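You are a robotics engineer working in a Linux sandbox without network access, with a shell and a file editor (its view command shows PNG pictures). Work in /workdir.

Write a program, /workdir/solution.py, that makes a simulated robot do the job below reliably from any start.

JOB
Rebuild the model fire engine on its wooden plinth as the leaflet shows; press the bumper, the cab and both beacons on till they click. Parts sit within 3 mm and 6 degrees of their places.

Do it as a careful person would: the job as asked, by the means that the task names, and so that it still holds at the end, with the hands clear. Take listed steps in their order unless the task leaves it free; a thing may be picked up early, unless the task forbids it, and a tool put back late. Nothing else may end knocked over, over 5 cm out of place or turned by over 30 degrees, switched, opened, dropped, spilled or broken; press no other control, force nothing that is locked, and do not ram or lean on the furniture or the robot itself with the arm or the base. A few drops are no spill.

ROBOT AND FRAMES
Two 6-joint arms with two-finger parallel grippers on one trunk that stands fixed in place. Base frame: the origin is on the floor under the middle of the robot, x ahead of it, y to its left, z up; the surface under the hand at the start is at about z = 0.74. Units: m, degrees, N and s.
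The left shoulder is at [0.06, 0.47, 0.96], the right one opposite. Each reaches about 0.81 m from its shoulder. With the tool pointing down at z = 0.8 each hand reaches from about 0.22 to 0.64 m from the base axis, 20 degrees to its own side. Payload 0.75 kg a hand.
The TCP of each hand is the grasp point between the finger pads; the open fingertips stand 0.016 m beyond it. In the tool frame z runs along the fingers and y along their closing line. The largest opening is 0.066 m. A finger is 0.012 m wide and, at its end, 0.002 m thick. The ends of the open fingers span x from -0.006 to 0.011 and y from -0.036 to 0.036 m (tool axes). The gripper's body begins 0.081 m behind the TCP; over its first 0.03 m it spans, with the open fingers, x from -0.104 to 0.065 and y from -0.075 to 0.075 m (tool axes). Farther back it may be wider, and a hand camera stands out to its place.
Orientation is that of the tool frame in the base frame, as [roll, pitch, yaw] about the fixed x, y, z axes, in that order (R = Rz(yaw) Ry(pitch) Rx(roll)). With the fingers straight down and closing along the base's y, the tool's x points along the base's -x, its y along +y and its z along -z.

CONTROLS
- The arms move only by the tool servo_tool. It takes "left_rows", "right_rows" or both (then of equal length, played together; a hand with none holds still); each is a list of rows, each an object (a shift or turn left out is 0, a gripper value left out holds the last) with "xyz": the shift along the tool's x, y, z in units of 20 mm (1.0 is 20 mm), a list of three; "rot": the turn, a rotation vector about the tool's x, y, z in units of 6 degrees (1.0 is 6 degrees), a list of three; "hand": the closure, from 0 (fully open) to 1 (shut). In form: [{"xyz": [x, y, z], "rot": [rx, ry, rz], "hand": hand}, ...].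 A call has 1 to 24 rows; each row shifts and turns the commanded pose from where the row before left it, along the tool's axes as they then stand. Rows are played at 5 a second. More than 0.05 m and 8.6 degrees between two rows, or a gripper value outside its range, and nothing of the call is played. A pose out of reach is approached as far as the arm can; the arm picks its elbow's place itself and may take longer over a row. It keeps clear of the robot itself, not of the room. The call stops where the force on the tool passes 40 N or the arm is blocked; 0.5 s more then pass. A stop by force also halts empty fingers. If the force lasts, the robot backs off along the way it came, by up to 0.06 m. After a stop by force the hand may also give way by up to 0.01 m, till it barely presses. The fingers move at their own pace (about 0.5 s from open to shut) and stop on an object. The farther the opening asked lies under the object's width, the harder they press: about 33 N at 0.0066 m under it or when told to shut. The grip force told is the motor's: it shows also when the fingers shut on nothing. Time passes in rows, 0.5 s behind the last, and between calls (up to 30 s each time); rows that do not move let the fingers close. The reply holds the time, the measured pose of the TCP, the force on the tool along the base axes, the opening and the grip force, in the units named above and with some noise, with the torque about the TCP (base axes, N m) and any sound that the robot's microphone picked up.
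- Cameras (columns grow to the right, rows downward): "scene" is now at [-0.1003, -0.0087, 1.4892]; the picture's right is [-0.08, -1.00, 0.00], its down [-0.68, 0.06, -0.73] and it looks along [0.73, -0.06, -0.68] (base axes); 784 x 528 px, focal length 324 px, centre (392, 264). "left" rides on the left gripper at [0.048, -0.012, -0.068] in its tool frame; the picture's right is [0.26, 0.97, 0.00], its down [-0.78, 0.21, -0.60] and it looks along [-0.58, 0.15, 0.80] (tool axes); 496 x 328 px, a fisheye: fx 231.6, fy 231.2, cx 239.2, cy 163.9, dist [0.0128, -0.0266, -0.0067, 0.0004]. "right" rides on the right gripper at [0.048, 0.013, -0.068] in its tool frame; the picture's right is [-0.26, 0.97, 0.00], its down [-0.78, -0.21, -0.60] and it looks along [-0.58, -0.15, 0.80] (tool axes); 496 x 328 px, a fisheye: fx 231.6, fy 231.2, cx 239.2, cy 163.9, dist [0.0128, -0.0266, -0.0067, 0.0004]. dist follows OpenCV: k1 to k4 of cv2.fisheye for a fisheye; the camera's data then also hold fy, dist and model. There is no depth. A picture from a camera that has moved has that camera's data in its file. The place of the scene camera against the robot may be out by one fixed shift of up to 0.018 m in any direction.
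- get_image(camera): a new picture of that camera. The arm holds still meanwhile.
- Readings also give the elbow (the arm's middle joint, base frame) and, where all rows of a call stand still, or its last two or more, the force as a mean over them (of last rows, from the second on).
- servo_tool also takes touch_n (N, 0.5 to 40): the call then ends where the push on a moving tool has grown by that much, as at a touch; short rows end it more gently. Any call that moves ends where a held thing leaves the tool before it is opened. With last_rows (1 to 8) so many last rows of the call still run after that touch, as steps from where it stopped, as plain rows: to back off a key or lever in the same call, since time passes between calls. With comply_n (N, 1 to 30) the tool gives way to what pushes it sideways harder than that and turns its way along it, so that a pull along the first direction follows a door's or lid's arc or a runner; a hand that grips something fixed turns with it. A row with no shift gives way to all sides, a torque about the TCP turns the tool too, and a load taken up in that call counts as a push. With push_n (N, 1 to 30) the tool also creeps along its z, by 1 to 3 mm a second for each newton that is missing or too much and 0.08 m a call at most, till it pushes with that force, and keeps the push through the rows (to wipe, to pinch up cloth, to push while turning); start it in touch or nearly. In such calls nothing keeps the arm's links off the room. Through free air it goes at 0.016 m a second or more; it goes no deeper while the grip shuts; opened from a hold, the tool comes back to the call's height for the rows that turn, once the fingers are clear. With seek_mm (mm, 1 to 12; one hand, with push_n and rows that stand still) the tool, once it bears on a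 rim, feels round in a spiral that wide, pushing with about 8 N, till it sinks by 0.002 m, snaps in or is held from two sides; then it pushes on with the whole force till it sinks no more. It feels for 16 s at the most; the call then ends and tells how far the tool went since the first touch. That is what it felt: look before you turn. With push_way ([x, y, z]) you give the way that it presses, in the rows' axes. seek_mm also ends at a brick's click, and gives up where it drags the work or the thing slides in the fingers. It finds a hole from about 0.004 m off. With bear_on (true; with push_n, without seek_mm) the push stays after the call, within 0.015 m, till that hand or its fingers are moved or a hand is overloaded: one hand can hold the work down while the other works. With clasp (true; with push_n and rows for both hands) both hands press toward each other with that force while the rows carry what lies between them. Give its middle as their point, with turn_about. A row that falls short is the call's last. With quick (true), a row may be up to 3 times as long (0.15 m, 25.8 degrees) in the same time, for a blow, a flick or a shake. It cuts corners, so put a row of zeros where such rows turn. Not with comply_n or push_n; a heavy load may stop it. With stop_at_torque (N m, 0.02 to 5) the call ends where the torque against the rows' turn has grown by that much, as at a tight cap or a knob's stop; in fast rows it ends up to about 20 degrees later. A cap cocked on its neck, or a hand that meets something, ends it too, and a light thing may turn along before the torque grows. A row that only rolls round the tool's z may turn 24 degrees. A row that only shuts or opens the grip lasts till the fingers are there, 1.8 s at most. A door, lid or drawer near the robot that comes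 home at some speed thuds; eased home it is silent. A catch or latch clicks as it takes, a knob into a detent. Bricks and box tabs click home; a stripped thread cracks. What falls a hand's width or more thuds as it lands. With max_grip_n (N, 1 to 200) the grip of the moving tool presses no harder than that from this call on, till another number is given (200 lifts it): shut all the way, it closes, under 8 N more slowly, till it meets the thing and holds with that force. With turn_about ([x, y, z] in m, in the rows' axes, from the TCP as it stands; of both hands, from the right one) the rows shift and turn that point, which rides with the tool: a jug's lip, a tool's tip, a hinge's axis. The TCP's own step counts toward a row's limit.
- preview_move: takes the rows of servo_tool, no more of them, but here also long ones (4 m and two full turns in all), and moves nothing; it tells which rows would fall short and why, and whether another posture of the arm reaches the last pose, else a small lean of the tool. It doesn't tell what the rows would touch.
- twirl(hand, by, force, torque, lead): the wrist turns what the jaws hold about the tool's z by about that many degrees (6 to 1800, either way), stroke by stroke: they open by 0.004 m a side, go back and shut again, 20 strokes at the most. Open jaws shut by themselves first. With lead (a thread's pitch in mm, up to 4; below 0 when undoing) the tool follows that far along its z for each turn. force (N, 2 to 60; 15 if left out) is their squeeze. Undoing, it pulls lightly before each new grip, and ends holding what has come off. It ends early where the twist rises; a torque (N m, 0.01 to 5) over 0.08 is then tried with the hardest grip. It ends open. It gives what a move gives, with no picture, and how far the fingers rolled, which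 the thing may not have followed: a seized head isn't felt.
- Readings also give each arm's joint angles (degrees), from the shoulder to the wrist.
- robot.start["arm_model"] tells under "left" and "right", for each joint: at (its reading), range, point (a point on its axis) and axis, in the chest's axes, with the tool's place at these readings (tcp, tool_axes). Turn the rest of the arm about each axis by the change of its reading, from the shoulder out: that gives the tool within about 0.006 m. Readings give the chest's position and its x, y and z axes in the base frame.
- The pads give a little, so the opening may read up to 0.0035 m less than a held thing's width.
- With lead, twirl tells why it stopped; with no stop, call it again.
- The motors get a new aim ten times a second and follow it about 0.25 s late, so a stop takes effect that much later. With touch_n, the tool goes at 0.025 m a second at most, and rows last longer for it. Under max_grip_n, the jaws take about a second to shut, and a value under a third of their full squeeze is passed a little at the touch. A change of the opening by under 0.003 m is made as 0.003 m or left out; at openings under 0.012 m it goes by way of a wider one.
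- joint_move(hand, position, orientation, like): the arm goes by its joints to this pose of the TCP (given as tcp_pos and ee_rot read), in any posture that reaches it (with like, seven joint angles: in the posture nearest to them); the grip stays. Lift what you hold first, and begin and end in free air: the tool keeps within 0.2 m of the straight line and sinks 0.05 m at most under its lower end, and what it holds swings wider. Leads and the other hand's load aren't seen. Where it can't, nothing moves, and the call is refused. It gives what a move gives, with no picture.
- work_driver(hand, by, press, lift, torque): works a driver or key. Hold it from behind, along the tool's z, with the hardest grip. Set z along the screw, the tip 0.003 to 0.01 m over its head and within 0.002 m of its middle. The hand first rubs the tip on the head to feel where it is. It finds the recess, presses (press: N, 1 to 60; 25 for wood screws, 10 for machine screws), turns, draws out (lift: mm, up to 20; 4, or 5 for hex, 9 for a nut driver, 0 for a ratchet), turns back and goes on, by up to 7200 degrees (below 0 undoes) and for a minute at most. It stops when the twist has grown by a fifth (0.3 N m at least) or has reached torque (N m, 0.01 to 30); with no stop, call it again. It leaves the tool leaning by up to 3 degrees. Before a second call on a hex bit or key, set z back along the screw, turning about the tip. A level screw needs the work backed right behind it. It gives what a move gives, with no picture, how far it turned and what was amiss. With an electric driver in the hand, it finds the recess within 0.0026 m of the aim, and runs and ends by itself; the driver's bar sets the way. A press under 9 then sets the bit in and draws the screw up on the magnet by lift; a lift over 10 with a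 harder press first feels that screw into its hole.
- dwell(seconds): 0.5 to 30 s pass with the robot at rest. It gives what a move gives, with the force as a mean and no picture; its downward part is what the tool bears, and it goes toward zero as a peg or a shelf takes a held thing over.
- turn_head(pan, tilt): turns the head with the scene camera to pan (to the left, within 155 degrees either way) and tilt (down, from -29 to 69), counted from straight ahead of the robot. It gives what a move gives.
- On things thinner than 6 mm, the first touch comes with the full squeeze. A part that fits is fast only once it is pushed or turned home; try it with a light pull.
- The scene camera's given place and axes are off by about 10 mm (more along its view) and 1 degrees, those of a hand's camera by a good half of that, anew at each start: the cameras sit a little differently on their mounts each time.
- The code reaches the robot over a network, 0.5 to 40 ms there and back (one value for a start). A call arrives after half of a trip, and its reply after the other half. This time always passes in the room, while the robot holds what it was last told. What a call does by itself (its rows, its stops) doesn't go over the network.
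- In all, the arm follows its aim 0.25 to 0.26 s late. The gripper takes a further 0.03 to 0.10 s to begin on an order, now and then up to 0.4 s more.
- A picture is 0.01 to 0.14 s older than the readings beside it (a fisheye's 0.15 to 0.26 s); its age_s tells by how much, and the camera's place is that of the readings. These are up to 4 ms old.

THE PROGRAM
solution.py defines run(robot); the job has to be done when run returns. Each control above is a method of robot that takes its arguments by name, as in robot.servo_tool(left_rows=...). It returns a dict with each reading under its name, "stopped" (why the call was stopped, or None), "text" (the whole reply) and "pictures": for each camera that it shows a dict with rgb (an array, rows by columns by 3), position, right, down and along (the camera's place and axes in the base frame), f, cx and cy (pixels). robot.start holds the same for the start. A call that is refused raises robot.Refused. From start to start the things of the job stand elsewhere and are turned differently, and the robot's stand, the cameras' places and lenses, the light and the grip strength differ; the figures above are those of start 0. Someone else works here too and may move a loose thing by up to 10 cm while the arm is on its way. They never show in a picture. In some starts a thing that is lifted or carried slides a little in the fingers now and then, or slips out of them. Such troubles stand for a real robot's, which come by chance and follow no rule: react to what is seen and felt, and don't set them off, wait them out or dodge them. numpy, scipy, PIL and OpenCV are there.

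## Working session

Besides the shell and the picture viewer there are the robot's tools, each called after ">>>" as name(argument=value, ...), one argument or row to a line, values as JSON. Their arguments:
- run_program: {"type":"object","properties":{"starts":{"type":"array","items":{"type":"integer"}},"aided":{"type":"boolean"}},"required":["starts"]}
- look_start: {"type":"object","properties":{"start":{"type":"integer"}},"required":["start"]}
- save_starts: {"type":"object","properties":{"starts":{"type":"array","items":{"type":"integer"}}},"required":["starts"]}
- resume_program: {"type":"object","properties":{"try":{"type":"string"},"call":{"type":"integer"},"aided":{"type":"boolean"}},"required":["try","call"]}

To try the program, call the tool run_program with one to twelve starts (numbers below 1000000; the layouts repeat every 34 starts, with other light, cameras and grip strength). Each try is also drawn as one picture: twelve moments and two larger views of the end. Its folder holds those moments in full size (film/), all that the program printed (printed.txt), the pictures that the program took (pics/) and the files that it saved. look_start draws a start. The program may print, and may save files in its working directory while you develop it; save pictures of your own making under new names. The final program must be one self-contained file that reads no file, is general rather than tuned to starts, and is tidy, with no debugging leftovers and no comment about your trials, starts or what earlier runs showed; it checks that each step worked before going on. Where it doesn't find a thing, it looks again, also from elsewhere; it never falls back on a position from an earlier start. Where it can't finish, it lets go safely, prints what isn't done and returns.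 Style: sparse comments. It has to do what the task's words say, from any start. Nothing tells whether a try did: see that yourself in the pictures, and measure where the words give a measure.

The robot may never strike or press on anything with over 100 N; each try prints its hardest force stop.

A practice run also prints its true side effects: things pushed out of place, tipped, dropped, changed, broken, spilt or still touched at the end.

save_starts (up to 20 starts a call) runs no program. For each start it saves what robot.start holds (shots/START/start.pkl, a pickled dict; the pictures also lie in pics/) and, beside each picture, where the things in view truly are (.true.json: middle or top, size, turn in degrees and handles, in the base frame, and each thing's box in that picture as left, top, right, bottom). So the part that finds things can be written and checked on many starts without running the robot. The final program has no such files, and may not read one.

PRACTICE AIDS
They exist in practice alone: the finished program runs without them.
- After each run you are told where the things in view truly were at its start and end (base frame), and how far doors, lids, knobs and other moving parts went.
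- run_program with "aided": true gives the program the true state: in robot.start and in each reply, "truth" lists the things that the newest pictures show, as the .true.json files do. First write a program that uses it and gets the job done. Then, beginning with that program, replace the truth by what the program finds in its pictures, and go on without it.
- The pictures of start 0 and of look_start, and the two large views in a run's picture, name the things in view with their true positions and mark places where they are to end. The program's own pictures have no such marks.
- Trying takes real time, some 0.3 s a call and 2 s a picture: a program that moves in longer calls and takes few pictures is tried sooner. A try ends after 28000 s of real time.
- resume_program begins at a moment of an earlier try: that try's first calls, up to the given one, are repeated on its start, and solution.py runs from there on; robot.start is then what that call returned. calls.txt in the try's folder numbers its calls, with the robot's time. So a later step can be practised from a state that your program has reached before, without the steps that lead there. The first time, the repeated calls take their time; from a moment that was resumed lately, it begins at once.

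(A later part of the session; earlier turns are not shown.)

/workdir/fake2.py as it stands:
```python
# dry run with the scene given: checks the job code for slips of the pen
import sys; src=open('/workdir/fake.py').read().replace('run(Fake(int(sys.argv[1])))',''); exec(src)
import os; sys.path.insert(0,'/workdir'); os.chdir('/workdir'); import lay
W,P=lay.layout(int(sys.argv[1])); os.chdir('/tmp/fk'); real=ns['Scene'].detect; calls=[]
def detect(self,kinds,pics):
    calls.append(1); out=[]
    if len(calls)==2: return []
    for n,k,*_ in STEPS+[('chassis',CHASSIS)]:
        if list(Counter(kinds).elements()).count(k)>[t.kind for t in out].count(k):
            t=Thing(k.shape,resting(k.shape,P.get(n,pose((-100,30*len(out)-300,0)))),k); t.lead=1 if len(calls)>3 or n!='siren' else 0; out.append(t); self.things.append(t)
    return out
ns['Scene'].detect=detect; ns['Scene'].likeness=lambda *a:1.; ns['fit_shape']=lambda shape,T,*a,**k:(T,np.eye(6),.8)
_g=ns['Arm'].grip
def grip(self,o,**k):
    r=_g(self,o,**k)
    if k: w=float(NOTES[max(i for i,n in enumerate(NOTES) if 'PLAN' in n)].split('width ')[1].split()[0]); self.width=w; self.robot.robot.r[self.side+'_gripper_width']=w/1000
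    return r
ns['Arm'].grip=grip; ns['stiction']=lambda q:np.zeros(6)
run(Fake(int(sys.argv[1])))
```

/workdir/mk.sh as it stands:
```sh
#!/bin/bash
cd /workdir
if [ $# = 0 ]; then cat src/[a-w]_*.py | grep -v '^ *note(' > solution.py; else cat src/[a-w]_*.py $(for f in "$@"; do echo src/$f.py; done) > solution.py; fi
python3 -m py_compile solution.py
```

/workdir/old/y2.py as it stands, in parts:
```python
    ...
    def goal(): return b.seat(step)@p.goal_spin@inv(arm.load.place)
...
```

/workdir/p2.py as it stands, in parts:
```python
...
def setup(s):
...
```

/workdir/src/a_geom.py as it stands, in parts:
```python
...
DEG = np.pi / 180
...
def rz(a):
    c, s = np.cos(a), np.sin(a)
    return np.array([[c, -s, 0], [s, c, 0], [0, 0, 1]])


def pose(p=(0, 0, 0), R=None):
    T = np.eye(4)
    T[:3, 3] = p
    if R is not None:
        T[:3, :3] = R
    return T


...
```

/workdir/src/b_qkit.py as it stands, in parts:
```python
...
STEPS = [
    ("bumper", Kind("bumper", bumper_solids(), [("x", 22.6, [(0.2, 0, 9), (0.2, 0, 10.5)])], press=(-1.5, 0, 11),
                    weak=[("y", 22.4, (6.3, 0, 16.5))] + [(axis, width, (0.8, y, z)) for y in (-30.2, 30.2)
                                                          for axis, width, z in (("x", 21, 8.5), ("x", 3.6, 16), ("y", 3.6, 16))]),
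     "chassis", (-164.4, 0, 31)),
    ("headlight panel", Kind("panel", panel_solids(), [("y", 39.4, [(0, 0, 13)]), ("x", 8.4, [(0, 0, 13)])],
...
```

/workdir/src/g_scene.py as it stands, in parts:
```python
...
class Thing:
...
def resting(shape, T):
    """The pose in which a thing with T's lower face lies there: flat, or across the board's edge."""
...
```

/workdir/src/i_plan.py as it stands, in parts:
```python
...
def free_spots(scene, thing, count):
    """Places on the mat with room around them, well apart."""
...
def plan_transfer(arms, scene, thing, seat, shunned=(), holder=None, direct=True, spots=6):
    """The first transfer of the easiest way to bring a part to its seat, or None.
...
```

```bash
cd /workdir && sed -i "s/ns\['Scene'\].likeness=lambda \*a:1.;/ns['Scene'].likeness=lambda *a:1.2; ns['Scene'].favours=lambda *a:0.; ns['red_match']=lambda *a:0.;/" fake2.py && ./mk.sh x_log && (python3 fake2.py 18 | tail -2) & 
cd /workdir && cat > p6.py <<'EOF'
from p2 import *
s=int(sys.argv[1]); W,P,sc,arms,parts=setup(s); sc.midline=W[1,3]; seats={'chassis':P['chassis']}
for n,k,c,at in STEPS:
    seats[n]=seats[c]@pose(at)
    if n not in parts: parts[n]=Thing(k.shape,seats[n],k); sc.things.append(parts[n]); continue
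    t=parts[n]; res=[]; t0=time.time()
    for R in k.rests[1:]:
        spot=free_spots(sc,t,1)[0]; t.T=resting(k.shape,pose(spot,rz(.7)@R)); txt='z%s:'%np.rint(R[2]).astype(int).tolist()
        for i in range(4):
            p=plan_transfer(arms,sc,t,seats[n])
            if p is None: txt+=' NONE'; break
            txt+=' %.0f(%.0f>%.0f)'%(p.cost,*(np.arccos(-(T@p.grasp)[2,2])/DEG for T in (t.T@p.spin,p.goal))); same=abs(t.T[2,2]-p.goal[2,2])<.1 and i; t.T=p.goal
            if p.final or same and p.cost>40: txt+=' STUCK'*(not p.final); break
        res.append(txt)
    t.T=seats[n]; print(n,'%.0fs'%(time.time()-t0),'; '.join(res),flush=True)
EOF
python3 p6.py 3; wait
```

```text
bumper 1s z[0, 0, -1]: NONE; z[-1, 0, 0]: NONE; z[1, 0, 0]: NONE
headlight panel 6s z[0, 0, -1]: 53(45>45) 46(0>0) STUCK; z[-1, 0, 0]: 10(38>52); z[1, 0, 0]: 46(0>0) 17(15>15) 11(45>45) 0(8>8)
bell 12s z[0, 0, -1]: NONE; z[-1, 0, 0]: 10(38>52)
interior 10s z[0, 0, -1]: 22(52>38) 10(52>38); z[-1, 0, 0]: 14(38>52); z[0, 1, 0]: 12(38>52) 1(8>8); z[0, -1, 0]: 15(0>0) 12(45>45) 1(15>15); z[1, 0, 0]: 13(0>0) 10(52>38)
cab 5s z[0, 0, -1]: 20(52>38) 9(45>45); z[-1, 0, 0]: 8(52>38); z[0, 1, 0]: NONE; z[0, -1, 0]: NONE; z[1, 0, 0]: 12(0>0) 9(45>45)
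left beacon 10s z[0, 0, -1]: NONE; z[-1, 0, 0]: 9(38>52)
No click was heard from the beacon.
built 16 calls 1263 pictures 168 troubles []
right beacon 10s z[0, 0, -1]: NONE; z[-1, 0, 0]: 9(30>60)
engine cover 12s z[0, 0, -1]: 20(45>45) 11(52>38); z[-1, 0, 0]: 12(38>52) 2(22>22); z[0, 1, 0]: 22(30>60) 7(0>0) 2(15>15)
cradle 7s z[0, 0, -1]: 20(37>52) 10(30>60); z[-1, 0, 0]: 13(0>0) 10(45>45); z[0, 1, 0]: 9(38>52)
ladder 1s z[0, 0, -1]: NONE; z[0, 1, 0]: NONE
locker 1s z[0, 0, -1]: NONE; z[0, 1, 0]: NONE
turret 4s z[0, 0, -1]: NONE; z[-1, 0, 0]: 11(38>52) 0(0>0)
main boom 1s z[0, 0, -1]: NONE; z[0, 1, 0]: NONE; z[0, -1, 0]: NONE
basket boom 1s z[0, 0, -1]: NONE; z[0, 1, 0]: NONE; z[0, -1, 0]: NONE
basket 4s z[0, 0, -1]: 17(38>52) 8(30>60); z[-1, 0, 0]: 11(38>52) 0(0>0); z[0, 1, 0]: 10(30>60)
```

```bash
cd /workdir && ls && wc -l src/*.py && cat mk.sh && ls runs 2>/dev/null | tail -5
```

```text
__pycache__
both.sh
c1.py
c2.py
cfit.py
crops.py
d1.py
d2.py
d3.py
d4.py
d5.py
dev.py
e1.py
e2.py
e3.py
ed.py
f1.py
fake.py
fake2.py
ffit.py
g1.py
g2.py
k1.py
lay.py
mfit.py
mk.sh
n.sh
o3.py
old
ortho.py
p1.py
p2.py
p3.py
p4.py
p5.py
p6.py
pfit.py
pics
plot.py
prep.py
runs
s1.py
shots
solution.py
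src
start0
t1.py
t10.py
t2.py
t3.py
t4.py
t5.py
t6.py
t7.py
t8.py
t9.py
tab.py
tab2.py
tab3.py
u1.py
u2.py
u3.py
u4.py
u5.py
util.py
v
v1.py
v2.py
v3.py
v4.py
v5.py
w1.py
   213 src/a_geom.py
    24 src/b_prim.py
   234 src/b_qkit.py
   212 src/c_pic.py
   105 src/d_kin.py
    69 src/e_fit.py
    64 src/e_load.py
   174 src/f_find.py
   242 src/g_scene.py
   249 src/h_arm.py
   166 src/i_plan.py
   130 src/k_look.py
   324 src/m_job.py
   127 src/x_log.py
  2333 total
#!/bin/bash
cd /workdir
if [ $# = 0 ]; then cat src/[a-w]_*.py | grep -v '^ *note(' > solution.py; else cat src/[a-w]_*.py $(for f in "$@"; do echo src/$f.py; done) > solution.py; fi
python3 -m py_compile solution.py
017_start6
018_start35
018_start36
018_start37
018_start38
```

```bash
cd /workdir && cat src/m_job.py
```

```text
# The job

# Where to try in turn, in mm beside the spot aimed at, when a part comes to stand on its pins' tips.
PECKS = [(0, 0), (0, 0), (0.7, 0), (-0.7, 0), (0, 0.7), (0, -0.7), (0.9, 0.9), (-0.9, -0.9), (0.9, -0.9), (-0.9, 0.9),
         (1.7, 0), (-1.7, 0), (0, 1.7), (0, -1.7)]


def squared(place, grasp, share=1.0):
    """Where a part at this place in the hand comes to lie when the jaws have closed on it and turned it square."""
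    middle = apply(grasp, PAD)
    face = np.eye(3)[np.abs(grasp[:3, 1]).argmax()]
    axis = place[:3, :3] @ face * np.sign(face @ grasp[:3, 1])
    R = turn(share * unit(np.cross(axis, [0, 1, 0])) * np.arccos(min(axis[1], 1))) @ place[:3, :3]
    return pose(apply(place, middle) * [1, 0, 1], R) @ pose(-middle)


class Builder(Bench):
    def __init__(self, robot):
        super().__init__(robot)
        self.built, self.loose, self.lost = {}, [], []

    def look_round(self):
        self.get_bearings()
        pictures = self.survey()
        for chassis in self.find([CHASSIS], pictures):
            self.built["chassis"] = chassis
        if not self.built:
            raise Trouble("the chassis can't be found")
        self.loose = self.find([kind for _, kind, *_ in STEPS], pictures)

    def build(self):
        for step in STEPS:
            if step[0] not in self.built:
                self.mount(step)
        self.park()

    def mount(self, step):
        shunned = []
        for _ in range(9):
            try:
                if self.transfer(step, shunned):
                    return
            except Trouble as trouble:
                note("TROUBLE", step[0], trouble)
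                self.recover(step)
        raise Trouble("the %s won't go on" % step[0])

    def seat(self, step):
        return self.built[step[2]].T @ pose(step[3])

    def lose(self, thing, near):
        self.loose.remove(thing)
        self.scene.things.remove(thing)
        self.lost.append((thing.kind, near))

    def transfer(self, step, shunned):
        """Takes the part to its seat, or to where it can be taken better. True once it sits."""
        kind = step[1]
        while self.lost:
            missing, near = self.lost.pop()
            self.loose += self.find([missing], [], near)
        if not any(thing.kind is kind for thing in self.loose):
            self.loose += self.find([kind], [])
        things = [thing for thing in self.loose if thing.kind is kind]
        seat = things and reachable_seat(self.arms, self.scene, things[0], self.seat(step))
        if not things or seat is None:
            raise Trouble("the %s is %s" % (step[0], "out of reach" if things else "nowhere to be seen"))
        plans = [(plan_transfer(self.arms, self.scene, thing, seat, shunned, direct=thing.lead > 0.1 or not ground(thing.centre)), thing)
                 for thing in things]
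        if not any(plan for plan, _ in plans):
            plans = [(plan_fetch(self.arms, self.scene, thing, shunned), thing) for thing in things]
        plan, thing = min(plans, key=lambda pair: pair[0].cost if pair[0] else np.inf)
        if plan is None:
            raise Trouble("no hand gets at the %s" % step[0])
        arm, thing.T = plan.arm, thing.T @ plan.spin
        note("PLAN", step[0], arm.side, "cost %.1f width %.1f opening %.1f" % (plan.cost, plan.width, plan.opening), thing.centre, "->", plan.goal is not None and plan.goal[:3, 3], plan.final, (thing.T @ plan.grasp)[:3, 2])
        shunned.append((arm, thing.T @ plan.grasp))
        self.park(but=arm)
        self.pick(thing, plan)
        shunned.pop()
        astray = offset(arm.load.place, inv(plan.grasp))
        note("   astray", fmt(astray), apply(arm.load.place @ plan.grasp, PAD) - PAD)
        if plan.goal is None or np.linalg.norm(astray[3:]) > 6 * DEG or np.linalg.norm(apply(arm.load.place @ plan.grasp, PAD) - PAD) > 3:
            plan = plan_transfer(self.arms, self.scene, thing, seat, holder=arm, direct=plan.final)
            if plan is None:
                raise Trouble("there is no room to set the %s down" % step[0])
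        if not plan.final:
            self.set_down(arm, plan.goal)
            return False
        return self.insert(arm, step, plan.goal)

    def recover(self, step):
        """Draws the hands up, and sets down what they still hold."""
        for arm in self.arms:
            if arm.load and arm.width < 1.2:
                self.lose(arm.load.thing, arm.tool[:3, 3])
                arm.load = None
            if not arm.parked:
                with contextlib.suppress(Trouble):
                    if arm.room(arm.tool) < 15:
                        arm.glide([backed(arm.tool, 35)], pace=12)
                    if not arm.load:
                        arm.grip(OPEN)
                        continue
                    self.in_hand(arm, arm.look())
                    plan = plan_transfer(self.arms, self.scene, arm.load.thing, self.seat(step), holder=arm, direct=False)
                    self.set_down(arm, plan.goal if plan else arm.load.origin)
                if arm.load and arm.width < 1.2:
                    self.recover(step)

    def locate(self, thing, pic, shift=2.0, angle=3.0, reaches=(3, 2)):
        """Refits a loose part with a new picture; the older ones count only if they agree."""
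        alone = self.scene.fit(thing, [pic], rest_prior(thing, shift, angle), reaches=reaches)[0]
        moved = np.abs(apply(alone, thing.shape.corners) - apply(thing.T, thing.shape.corners)).max() > 2 and not thing.kind.round
        thing.pictures = [pic] if moved else thing.pictures[-3:] + [pic]
        thing.T, _, share = self.scene.fit(thing, thing.pictures, rest_prior(thing, shift, angle), reaches=reaches)
        return share

    def pick(self, thing, plan):
        arm = plan.arm

        def hold(dz=0.0):
            return backed(thing.T @ plan.grasp, dz)

        tips = apply(hold(), [(x, y * plan.opening / 2, 16) for x in (-1.1, 8.9) for y in (-1, 1)])
        clear = max(apply(thing.T, thing.shape.corners)[:, 2].max() - tips[:, 2].min(), 4) + 3
        if arm.width < OPEN - 4:
            arm.grip(OPEN)
        arm.travel(hold(clear + 28))
        pic = arm.appraise(arm.look())
        self.locate(thing, pic, 3, 4, (6, 4, 3, 2))
        likeness = self.scene.likeness(thing, pic)
        note("   likeness %.2f" % likeness)
        if likeness < 0.6:
            self.lose(thing, thing.centre)
            raise Trouble("the %s isn't where it was" % thing.kind.name)
        if arm.strain(hold()) == np.inf or self.scene.hand_gap(hold(), plan.opening, [thing]) < -0.5:
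            raise Trouble("the %s lies otherwise than thought" % thing.kind.name)
        arm.grip(plan.opening)
        arm.glide([hold(clear + 6)])
        arm.settle(hold(clear + 2), within=1.0)
        self.locate(thing, arm.look())
        for dz in np.arange(clear - 2, 1, -4):
            arm.step(hold(dz))
            if np.linalg.norm(arm.miss(hold(dz))[:2]) > 1.5:
                arm.settle(hold(dz), within=1.0, tries=3)
        arm.settle(hold(), within=0.8)
        if arm.miss(hold())[2] > 3.5:
            raise Trouble("the fingers don't get down round the %s" % thing.kind.name)
        arm.relax()
        arm.grip(0, max_grip_n=25)
        note("   gripped", arm.width, arm.reply[arm.side + "_grasp_force"])
        if arm.width < 1.2 or abs(arm.width - plan.width) > 3 + 0.5 * plan.width * (plan.goal is None):
            arm.grip(plan.opening)
            self.lose(thing, thing.centre)
            raise Trouble("the grip on the %s missed" % thing.kind.name)
        pic = arm.look()
        place = inv(arm.tool) @ thing.T
        place[1, 3] -= apply(place @ plan.grasp, PAD)[1]
        fits = []
        for share in (0, 0.33, 0.67, 1) if plan.goal is None else [0 if thing.kind.round else 1]:
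            thing.T = arm.tool @ squared(place, plan.grasp, share)
            doubt = (1.5, 4) if plan.goal is None else (np.array([0.7, 0.7, 0.2]), np.array([0.5, 0.5, 1]))
            fits.append(self.scene.fit(thing, [pic], spread(*doubt)))
        thing.T, _, share = max(fits, key=lambda fit: fit[2])
        arm.load, thing.pictures = Load(thing, inv(arm.tool) @ thing.T, arm.width, pic.seen_from(arm.mount)), []
        note("   held", pic.n, fmt(offset(arm.load.place, place)), "%.2f" % share)
        arm.glide([raised(arm.tool, 25)], pace=12)
        if plan.goal is None:
            self.in_hand(arm, arm.look())

    def in_hand(self, arm, pic):
        arm.load.follow(pic.seen_from(arm.mount), -arm.tool[2, :3])
        arm.load.thing.T = arm.tool @ arm.load.place

    def set_down(self, arm, goal):
        load = arm.load
        arm.travel(raised(goal, 18) @ inv(load.place))
        self.in_hand(arm, arm.look())
        for dz in (9, 5, 2.5):
            arm.settle(raised(goal, dz) @ inv(load.place), within=2, tries=3)
        for dz in (1, 0, -1, -2):
            arm.step(raised(goal, dz) @ inv(load.place), learn=False)
            if apply(arm.tool @ load.place, load.thing.shape.corners)[:, 2].min() < 0.4:
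                break
        load.thing.T = resting(load.thing.shape, arm.tool @ load.place)
        self.release(arm)
        pic = arm.appraise(arm.look())
        self.locate(load.thing, pic, reaches=(5, 3, 2))
        note("   set down, likeness %.2f" % self.scene.likeness(load.thing, pic))
        if load.thing.doubtful or self.scene.likeness(load.thing, pic) < 1.1:
            self.lose(load.thing, load.thing.centre)

    def release(self, arm):
        """Opens as far as there is room, and draws back."""
        arm.relax()
        tool, thing = arm.tool, arm.load.thing
        margin = next((m for m in (16, 11, 7) if self.scene.hand_gap(tool, min(arm.width + m, OPEN), [thing], 3) > 1.5), 4)
        arm.load = None
        arm.grip(min(arm.width + margin, OPEN))
        for dz in np.arange(3, apply(thing.T, thing.shape.corners)[:, 2].max() - tool[2, 3] + 22, 4):
            arm.step(backed(tool, dz))
        arm.glide([backed(arm.tool, 30)], pace=12)
        arm.grip(OPEN)

    def watch(self, step, arm):
        """Refits the held part, the chassis and this step's carrier with a new picture."""
        pic, chassis, carrier = arm.look(), self.built["chassis"], self.built[step[2]]
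        if arm.load:
            self.in_hand(arm, pic)
            pic = pic.seen_from(pic.T, pic.free & ~grown(pic.covered(arm.load.thing.shape.solids, arm.load.thing.T), 3))
        chassis.pictures = chassis.pictures[-1:] + [pic]
        T, _, share = self.scene.fit(chassis, chassis.pictures, rest_prior(chassis, 1.0, 0.4), reaches=(4, 3, 2), most=700)
        note("   watch chassis", fmt(offset(T, chassis.T)), "%.2f" % share)
        shift = T @ inv(chassis.T)
        for thing in self.built.values():
            thing.T = T if thing is chassis else shift @ thing.T
        if carrier is not chassis:
            T, _, share = self.scene.fit(carrier, [pic], spread(np.array([0.5, 0.5, 0.1]), np.array([0.1, 0.1, 0.4])), reaches=(3, 2), most=500)
            note("   watch carrier", fmt(offset(T, carrier.T)), "%.2f" % share)
            carrier.T = T

    def insert(self, arm, step, goal):
        """Sets the held part on its pins, presses it home if it clicks, and lets go. True if it then sits."""
        load, kind, twist = arm.load, step[1], inv(self.seat(step)) @ goal
        arm.sounds, self.built["chassis"].pictures = "", []

        def aim(dz, aside=(0, 0)):
            return nudge(self.seat(step) @ twist, np.array([*aside, dz, 0, 0, 0])) @ inv(load.place)

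        def height():
            return arm.miss(aim(0), load.place[:3, 3])[2]

        arm.travel(aim(kind.lead_in + 18))
        self.watch(step, arm)
        level = kind.lead_in - 2
        for aside in PECKS:
            if arm.strain(aim(0)) == np.inf or self.scene.hand_gap(aim(0), load.width, [load.thing]) < -1.5:
                raise Trouble("the %s sits badly in the hand" % step[0])
            arm.settle(aim(level + 2, aside), load.place[:3, 3], within=0.8, tries=6)
            self.watch(step, arm)
            arm.settle(aim(level, aside), load.place[:3, 3], within=0.45)
            for dz in np.arange(level - 1.5, -3, -1.5):
                arm.step(aim(dz, aside), load.place[:3, 3], learn=dz > 1 and height() < dz + 3)
                note("   down %.1f" % dz, arm.miss(aim(0), load.place[:3, 3]), offset(arm.tool, aim(0))[3:] / DEG, arm.reply[arm.side + "_force"])
                if height() < 0.5 or height() > dz + 5.2 and dz < level - 5:
                    break
            if height() < min(kind.entry, 7.3) - 2.2:
                break
            level = max(height(), kind.entry) + 2
            arm.relax()
        else:
            raise Trouble("the %s doesn't find its pins" % step[0])
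        load.thing.T = self.seat(step) @ kind.spins[np.argmax([np.trace(spin.T @ twist) for spin in kind.spins])]
        self.release(arm)
        self.inspect(load.thing)
        if kind.press and not arm.sounds.endswith("snap"):
            self.press_home(load.thing)
        self.loose.remove(load.thing)
        self.built[step[0]] = load.thing
        return True

    def inspect(self, thing):
        """Checks from the side that a part is down on its seat and the right way round."""
        pic = self.view(thing.centre, max(110, thing.shape.radius + 30), 48, across=thing.length)
        if pic is None:
            return
        seat, fits = thing.T, []
        for T in [raised(seat, 0.8), raised(seat, 7.3)] + [seat @ mistake for mistake in thing.kind.mistakes]:
            thing.T = T
            T, _, share = self.scene.fit(thing, [pic], spread(np.array([0.4, 0.4, 0.9]), 1), reaches=(3, 2))
            fits.append((share + red_match(thing.shape, T, [pic]) + self.scene.favours(pic, thing, T, fits[0][1] if fits else T), T))
        merit, thing.T = max(fits, key=lambda fit: fit[0])
        note("   SITS", thing.kind.name, pic.n, fmt(offset(fits[0][1], seat)), [round(fit[0] - fits[0][0], 2) for fit in fits[1:]], "there %.2f" % self.scene.favours(pic, thing, thing.T))
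        if self.scene.favours(pic, thing, thing.T) < -0.05:
            self.lose(thing, thing.centre)
            raise Trouble("the %s has fallen off" % thing.kind.name)
        if merit > fits[0][0] + 0.4:
            raise Trouble("the %s doesn't sit" % thing.kind.name)
        thing.T = seat

    def press_home(self, thing):
        """Presses on the part with closed fingertips till it clicks."""
        spot = apply(thing.T, thing.kind.press)
        ways = np.array([rz(toward) @ ry(np.pi - lean) @ rz(spin) for toward in np.arange(-60, 61, 20) * DEG
                         for lean in np.arange(0, 50, 6) * DEG for spin in np.arange(0, 360, 15) * DEG])
        tips = np.array([(3.9 - np.clip(50 * R[2, 0], -5, 5), -np.clip(50 * R[2, 1], -1.5, 1.5), 16) for R in ways])
        tools = np.array([pose(spot, R) @ pose(-tip) for R, tip in zip(ways, tips)])
        options = [(arm.strain(tools, 2) + arm.strain(tools + pose(UP * 25) - np.eye(4), 2), arm) for arm in self.arms]
        costs, arm = min(options, key=lambda option: option[0].min() + option[1].parked)
        self.park(but=arm)
        arm.sounds = ""
        arm.grip(0)
        for _ in range(8):
            found = cheapest(costs, lambda i: (0.3 * max(4 - self.scene.hand_gap(tools[i], 0, [thing], 4), 0) ** 2, 0), 400)
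            if found is None or arm.sounds.endswith("snap"):
                break
            touch, tip = tools[found[0]], tips[found[0]]
            note("   PRESS", thing.kind.name, touch[:3, 2], touch[:3, 0], "%.1f" % found[1])
            costs += np.abs(ways - touch[:3, :3]).max((1, 2)) < 0.6
            arm.travel(raised(touch, 16))
            arm.look()
            for dz in (8, 4):
                arm.settle(raised(touch, dz), tip, within=0.6)
            for dz in (2, 0, -1):
                arm.step(raised(touch, dz), tip, learn=False)
            arm.press(tip, lambda: arm.sounds.endswith("snap") or arm.miss(touch, tip)[2] < -3)
            arm.glide([raised(touch, 25)], pace=12)
        if not arm.sounds.endswith("snap"):
            print("No click was heard from the %s." % thing.kind.name)
        arm.grip(OPEN)


def run(robot):
    builder = Builder(robot)
    try:
        builder.look_round()
        builder.build()
    except Trouble as trouble:
        print("Stopped: %s. Not done: %s." % (trouble, ", ".join(name for name, *_ in STEPS if name not in builder.built)))
        with contextlib.suppress(Trouble):
            builder.park()
```

>>> run_program(
  starts=[69,70,71,72],
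  aided=true,
)

```text
start 69: the program ran to its end; ended at 1813 s after 1605 calls; force stops 0; side effects: none; picture: runs/019_start69/film.png
truly, at the start (base frame, m): fire engine chassis middle [0.59, -0.062, 0.784], turned -90.0 degrees; headlight panel middle [0.737, 0.249, 0.749], turned -99.0 degrees; brass bell middle [0.585, 0.207, 0.756], turned 18.0 degrees; siren middle [0.678, 0.178, 0.758], turned 5.0 degrees; cab interior middle [0.632, 0.35, 0.765], turned 143.0 degrees; engine cover middle [0.502, 0.246, 0.761], turned 149.0 degrees; tool locker middle [0.674, -0.366, 0.755], turned 16.0 degrees; yellow ladder middle [0.586, -0.421, 0.755], turned 71.0 degrees; boom cradle middle [0.437, -0.353, 0.767], turned -115.0 degrees; boom turret middle [0.441, -0.266, 0.764], turned 26.0 degrees; main boom middle [0.488, 0.074, 0.758], turned -103.0 degrees; basket boom middle [0.378, -0.16, 0.754], turned 89.0 degrees; rescue basket middle [0.468, -0.488, 0.76], turned -122.0 degrees; front bumper middle [0.654, 0.27, 0.756], turned -51.0 degrees; fire engine cab middle [0.425, 0.351, 0.778], turned 26.0 degrees; amber beacon middle [0.375, 0.233, 0.755], turned -53.0 degrees
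truly, at the end (base frame, m): fire engine chassis middle [0.59, -0.062, 0.784], turned -90.0 degrees; headlight panel middle [0.591, 0.096, 0.8], turned -90.0 degrees; siren middle [0.561, 0.101, 0.8], turned -90.0 degrees; cab interior middle [0.591, 0.059, 0.801], turned -91.0 degrees; engine cover middle [0.59, -0.005, 0.809], turned 89.0 degrees; tool locker middle [0.562, -0.102, 0.819], turned 90.0 degrees; boom cradle middle [0.59, -0.036, 0.831], turned -90.0 degrees; boom turret middle [0.589, -0.192, 0.828], turned 180.0 degrees; main boom middle [0.589, -0.107, 0.848], turned -90.0 degrees; basket boom middle [0.589, -0.124, 0.858], turned -90.0 degrees; rescue basket middle [0.589, -0.224, 0.868], turned 89.0 degrees; front bumper middle [0.591, 0.102, 0.788], turned -90.0 degrees; fire engine cab middle [0.591, 0.05, 0.814], turned -91.0 degrees; amber beacon middle [0.575, 0.06, 0.845], turned 98.0 degrees; amber beacon middle [0.607, 0.06, 0.845], turned 139.0 degrees
built 16 calls 1605 pictures 180 troubles []

start 70: the program ran to its end; ended at 1456 s after 1301 calls; force stops 0; side effects: none; picture: runs/019_start70/film.png
truly, at the start (base frame, m): fire engine chassis middle [0.511, -0.047, 0.784], turned -90.0 degrees; headlight panel middle [0.711, 0.176, 0.749], turned 1.0 degrees; brass bell middle [0.552, 0.232, 0.756], turned 147.0 degrees; siren middle [0.597, 0.186, 0.758], turned 79.0 degrees; cab interior middle [0.333, 0.152, 0.765], turned 57.0 degrees; engine cover middle [0.306, 0.258, 0.761], turned -113.0 degrees; tool locker middle [0.633, -0.386, 0.752], turned -148.0 degrees; yellow ladder middle [0.524, -0.31, 0.755], turned 142.0 degrees; boom cradle middle [0.512, -0.462, 0.767], turned 147.0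 degrees; boom turret middle [0.374, -0.297, 0.764], turned 57.0 degrees; main boom middle [0.401, -0.052, 0.758], turned -88.0 degrees; basket boom middle [0.324, -0.12, 0.754], turned 93.0 degrees; rescue basket middle [0.387, -0.364, 0.76], turned 71.0 degrees; front bumper middle [0.629, 0.29, 0.753], turned 25.0 degrees; fire engine cab middle [0.418, 0.376, 0.778], turned 40.0 degrees; amber beacon middle [0.34, 0.329, 0.755], turned -50.0 degrees
truly, at the end (base frame, m): fire engine chassis middle [0.511, -0.047, 0.784], turned -90.0 degrees; headlight panel middle [0.511, 0.111, 0.8], turned -90.0 degrees; siren middle [0.481, 0.116, 0.8], turned -90.0 degrees; cab interior middle [0.511, 0.074, 0.801], turned -90.0 degrees; engine cover middle [0.511, 0.01, 0.809], turned -90.0 degrees; tool locker middle [0.483, -0.087, 0.819], turned -90.0 degrees; boom cradle middle [0.511, -0.021, 0.831], turned -90.0 degrees; boom turret middle [0.511, -0.177, 0.828], turned 0.0 degrees; main boom middle [0.512, -0.092, 0.848], turned -90.0 degrees; basket boom middle [0.511, -0.109, 0.858], turned -90.0 degrees; rescue basket middle [0.511, -0.209, 0.868], turned 90.0 degrees; front bumper middle [0.511, 0.117, 0.788], turned -90.0 degrees; fire engine cab middle [0.511, 0.066, 0.814], turned -90.0 degrees; amber beacon middle [0.495, 0.075, 0.845], turned -153.0 degrees; amber beacon middle [0.527, 0.075, 0.845], turned -154.0 degrees
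built 16 calls 1301 pictures 161 troubles []

start 71: the program ran to its end; ended at 2004 s after 1532 calls; force stops 0; side effects: none; picture: runs/019_start71/film.png
truly, at the start (base frame, m): fire engine chassis middle [0.454, -0.076, 0.784], turned -92.0 degrees; headlight panel middle [0.58, 0.254, 0.744], turned 59.0 degrees; brass bell middle [0.525, 0.229, 0.756], turned 162.0 degrees; cab interior middle [0.318, 0.177, 0.765], turned -9.0 degrees; engine cover middle [0.381, 0.176, 0.761], turned -131.0 degrees; tool locker middle [0.533, -0.177, 0.755], turned -89.0 degrees; yellow ladder middle [0.485, -0.313, 0.755], turned 10.0 degrees; boom cradle middle [0.29, -0.316, 0.767], turned -83.0 degrees; boom turret middle [0.274, -0.41, 0.764], turned -52.0 degrees; main boom middle [0.344, -0.078, 0.758], turned -89.0 degrees; basket boom middle [0.274, -0.086, 0.754], turned -91.0 degrees; rescue basket middle [0.36, -0.443, 0.76], turned 18.0 degrees; front bumper middle [0.45, 0.27, 0.756], turned -175.0 degrees; fire engine cab middle [0.475, 0.375, 0.776], turned 0.0 degrees; amber beacon middle [0.346, 0.226, 0.755], turned 22.0 degrees; amber beacon middle [0.359, 0.099, 0.755], turned -120.0 degrees
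truly, at the end (base frame, m): fire engine chassis middle [0.454, -0.076, 0.784], turned -92.0 degrees; headlight panel middle [0.459, 0.081, 0.8], turned -92.0 degrees; brass bell middle [0.489, 0.085, 0.799], turned -159.0 degrees; siren middle [0.429, 0.087, 0.8], turned -92.0 degrees; cab interior middle [0.458, 0.045, 0.801], turned -92.0 degrees; engine cover middle [0.456, -0.02, 0.809], turned -92.0 degrees; tool locker middle [0.425, -0.115, 0.819], turned -91.0 degrees; boom cradle middle [0.455, -0.05, 0.831], turned 89.0 degrees; boom turret middle [0.451, -0.206, 0.828], turned -92.0 degrees; main boom middle [0.453, -0.122, 0.848], turned -91.0 degrees; basket boom middle [0.453, -0.138, 0.858], turned -91.0 degrees; rescue basket middle [0.451, -0.238, 0.868], turned 88.0 degrees; front bumper middle [0.459, 0.087, 0.788], turned -91.0 degrees; fire engine cab middle [0.458, 0.036, 0.814], turned -92.0 degrees; amber beacon middle [0.474, 0.045, 0.845], turned 75.0 degrees; amber beacon middle [0.442, 0.046, 0.845], turned -115.0 degrees
built 16 calls 1532 pictures 195 troubles []

start 72: the program ran to its end; ended at 1126 s after 477 calls; force stops 0; side effects: none; picture: runs/019_start72/film.png
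truly, at the start (base frame, m): fire engine chassis middle [0.509, -0.1, 0.784], turned -91.0 degrees; headlight panel middle [0.482, 0.272, 0.757], turned 105.0 degrees; brass bell middle [0.571, 0.238, 0.756], turned -98.0 degrees; siren middle [0.623, 0.221, 0.746], turned 74.0 degrees; cab interior middle [0.431, 0.194, 0.765], turned -49.0 degrees; engine cover middle [0.407, 0.067, 0.761], turned 101.0 degrees; tool locker middle [0.728, -0.367, 0.747], turned -86.0 degrees; yellow ladder middle [0.644, -0.331, 0.747], turned 26.0 degrees; boom cradle middle [0.314, -0.303, 0.767], turned 128.0 degrees; boom turret middle [0.336, -0.227, 0.764], turned -178.0 degrees; main boom middle [0.397, -0.387, 0.758], turned -2.0 degrees; basket boom middle [0.325, -0.072, 0.754], turned -90.0 degrees; rescue basket middle [0.488, -0.462, 0.76], turned 91.0 degrees; front bumper middle [0.591, -0.11, 0.756], turned 178.0 degrees; fire engine cab middle [0.371, 0.34, 0.778], turned 138.0 degrees; amber beacon middle [0.378, 0.209, 0.755], turned 122.0 degrees
truly, at the end (base frame, m): fire engine chassis middle [0.506, -0.101, 0.784], turned -91.0 degrees; headlight panel middle [0.482, 0.272, 0.757], turned 105.0 degrees; cab interior middle [0.431, 0.194, 0.765], turned -49.0 degrees; engine cover middle [0.407, 0.067, 0.761], turned 101.0 degrees; tool locker middle [0.728, -0.367, 0.747], turned -86.0 degrees; yellow ladder middle [0.644, -0.331, 0.747], turned 26.0 degrees; boom cradle middle [0.314, -0.303, 0.767], turned 128.0 degrees; boom turret middle [0.336, -0.227, 0.764], turned -178.0 degrees; main boom middle [0.397, -0.387, 0.758], turned -2.0 degrees; basket boom middle [0.326, -0.072, 0.754], turned -90.0 degrees; rescue basket middle [0.489, -0.462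, 0.76], turned 91.0 degrees; front bumper middle [0.59, -0.126, 0.759], turned -180.0 degrees; fire engine cab middle [0.373, 0.338, 0.778], turned 138.0 degrees; amber beacon middle [0.378, 0.209, 0.755], turned 122.0 degrees; amber beacon middle [0.283, 0.139, 0.755], turned -59.0 degrees
Stopped: the bumper won't go on. Not done: bumper, headlight panel, siren, bell, interior, cab, left beacon, right beacon, engine cover, cradle, ladder, locker, turret, main boom, basket boom, basket.
built 0 calls 477 pictures 93 troubles [' bumper the bumper slipped out', " bumper the bumper isn't where it was", " bumper the bumper isn't where it was", " bumper the fingers don't get down round the bumper", " bumper the bumper isn't where it was", " bumper the fingers don't get down round the bumper", ' bumper the grip on the bumper missed', " bumper the fingers don't get down round the bumper", " bumper the fingers don't get down round the bumper"]
```

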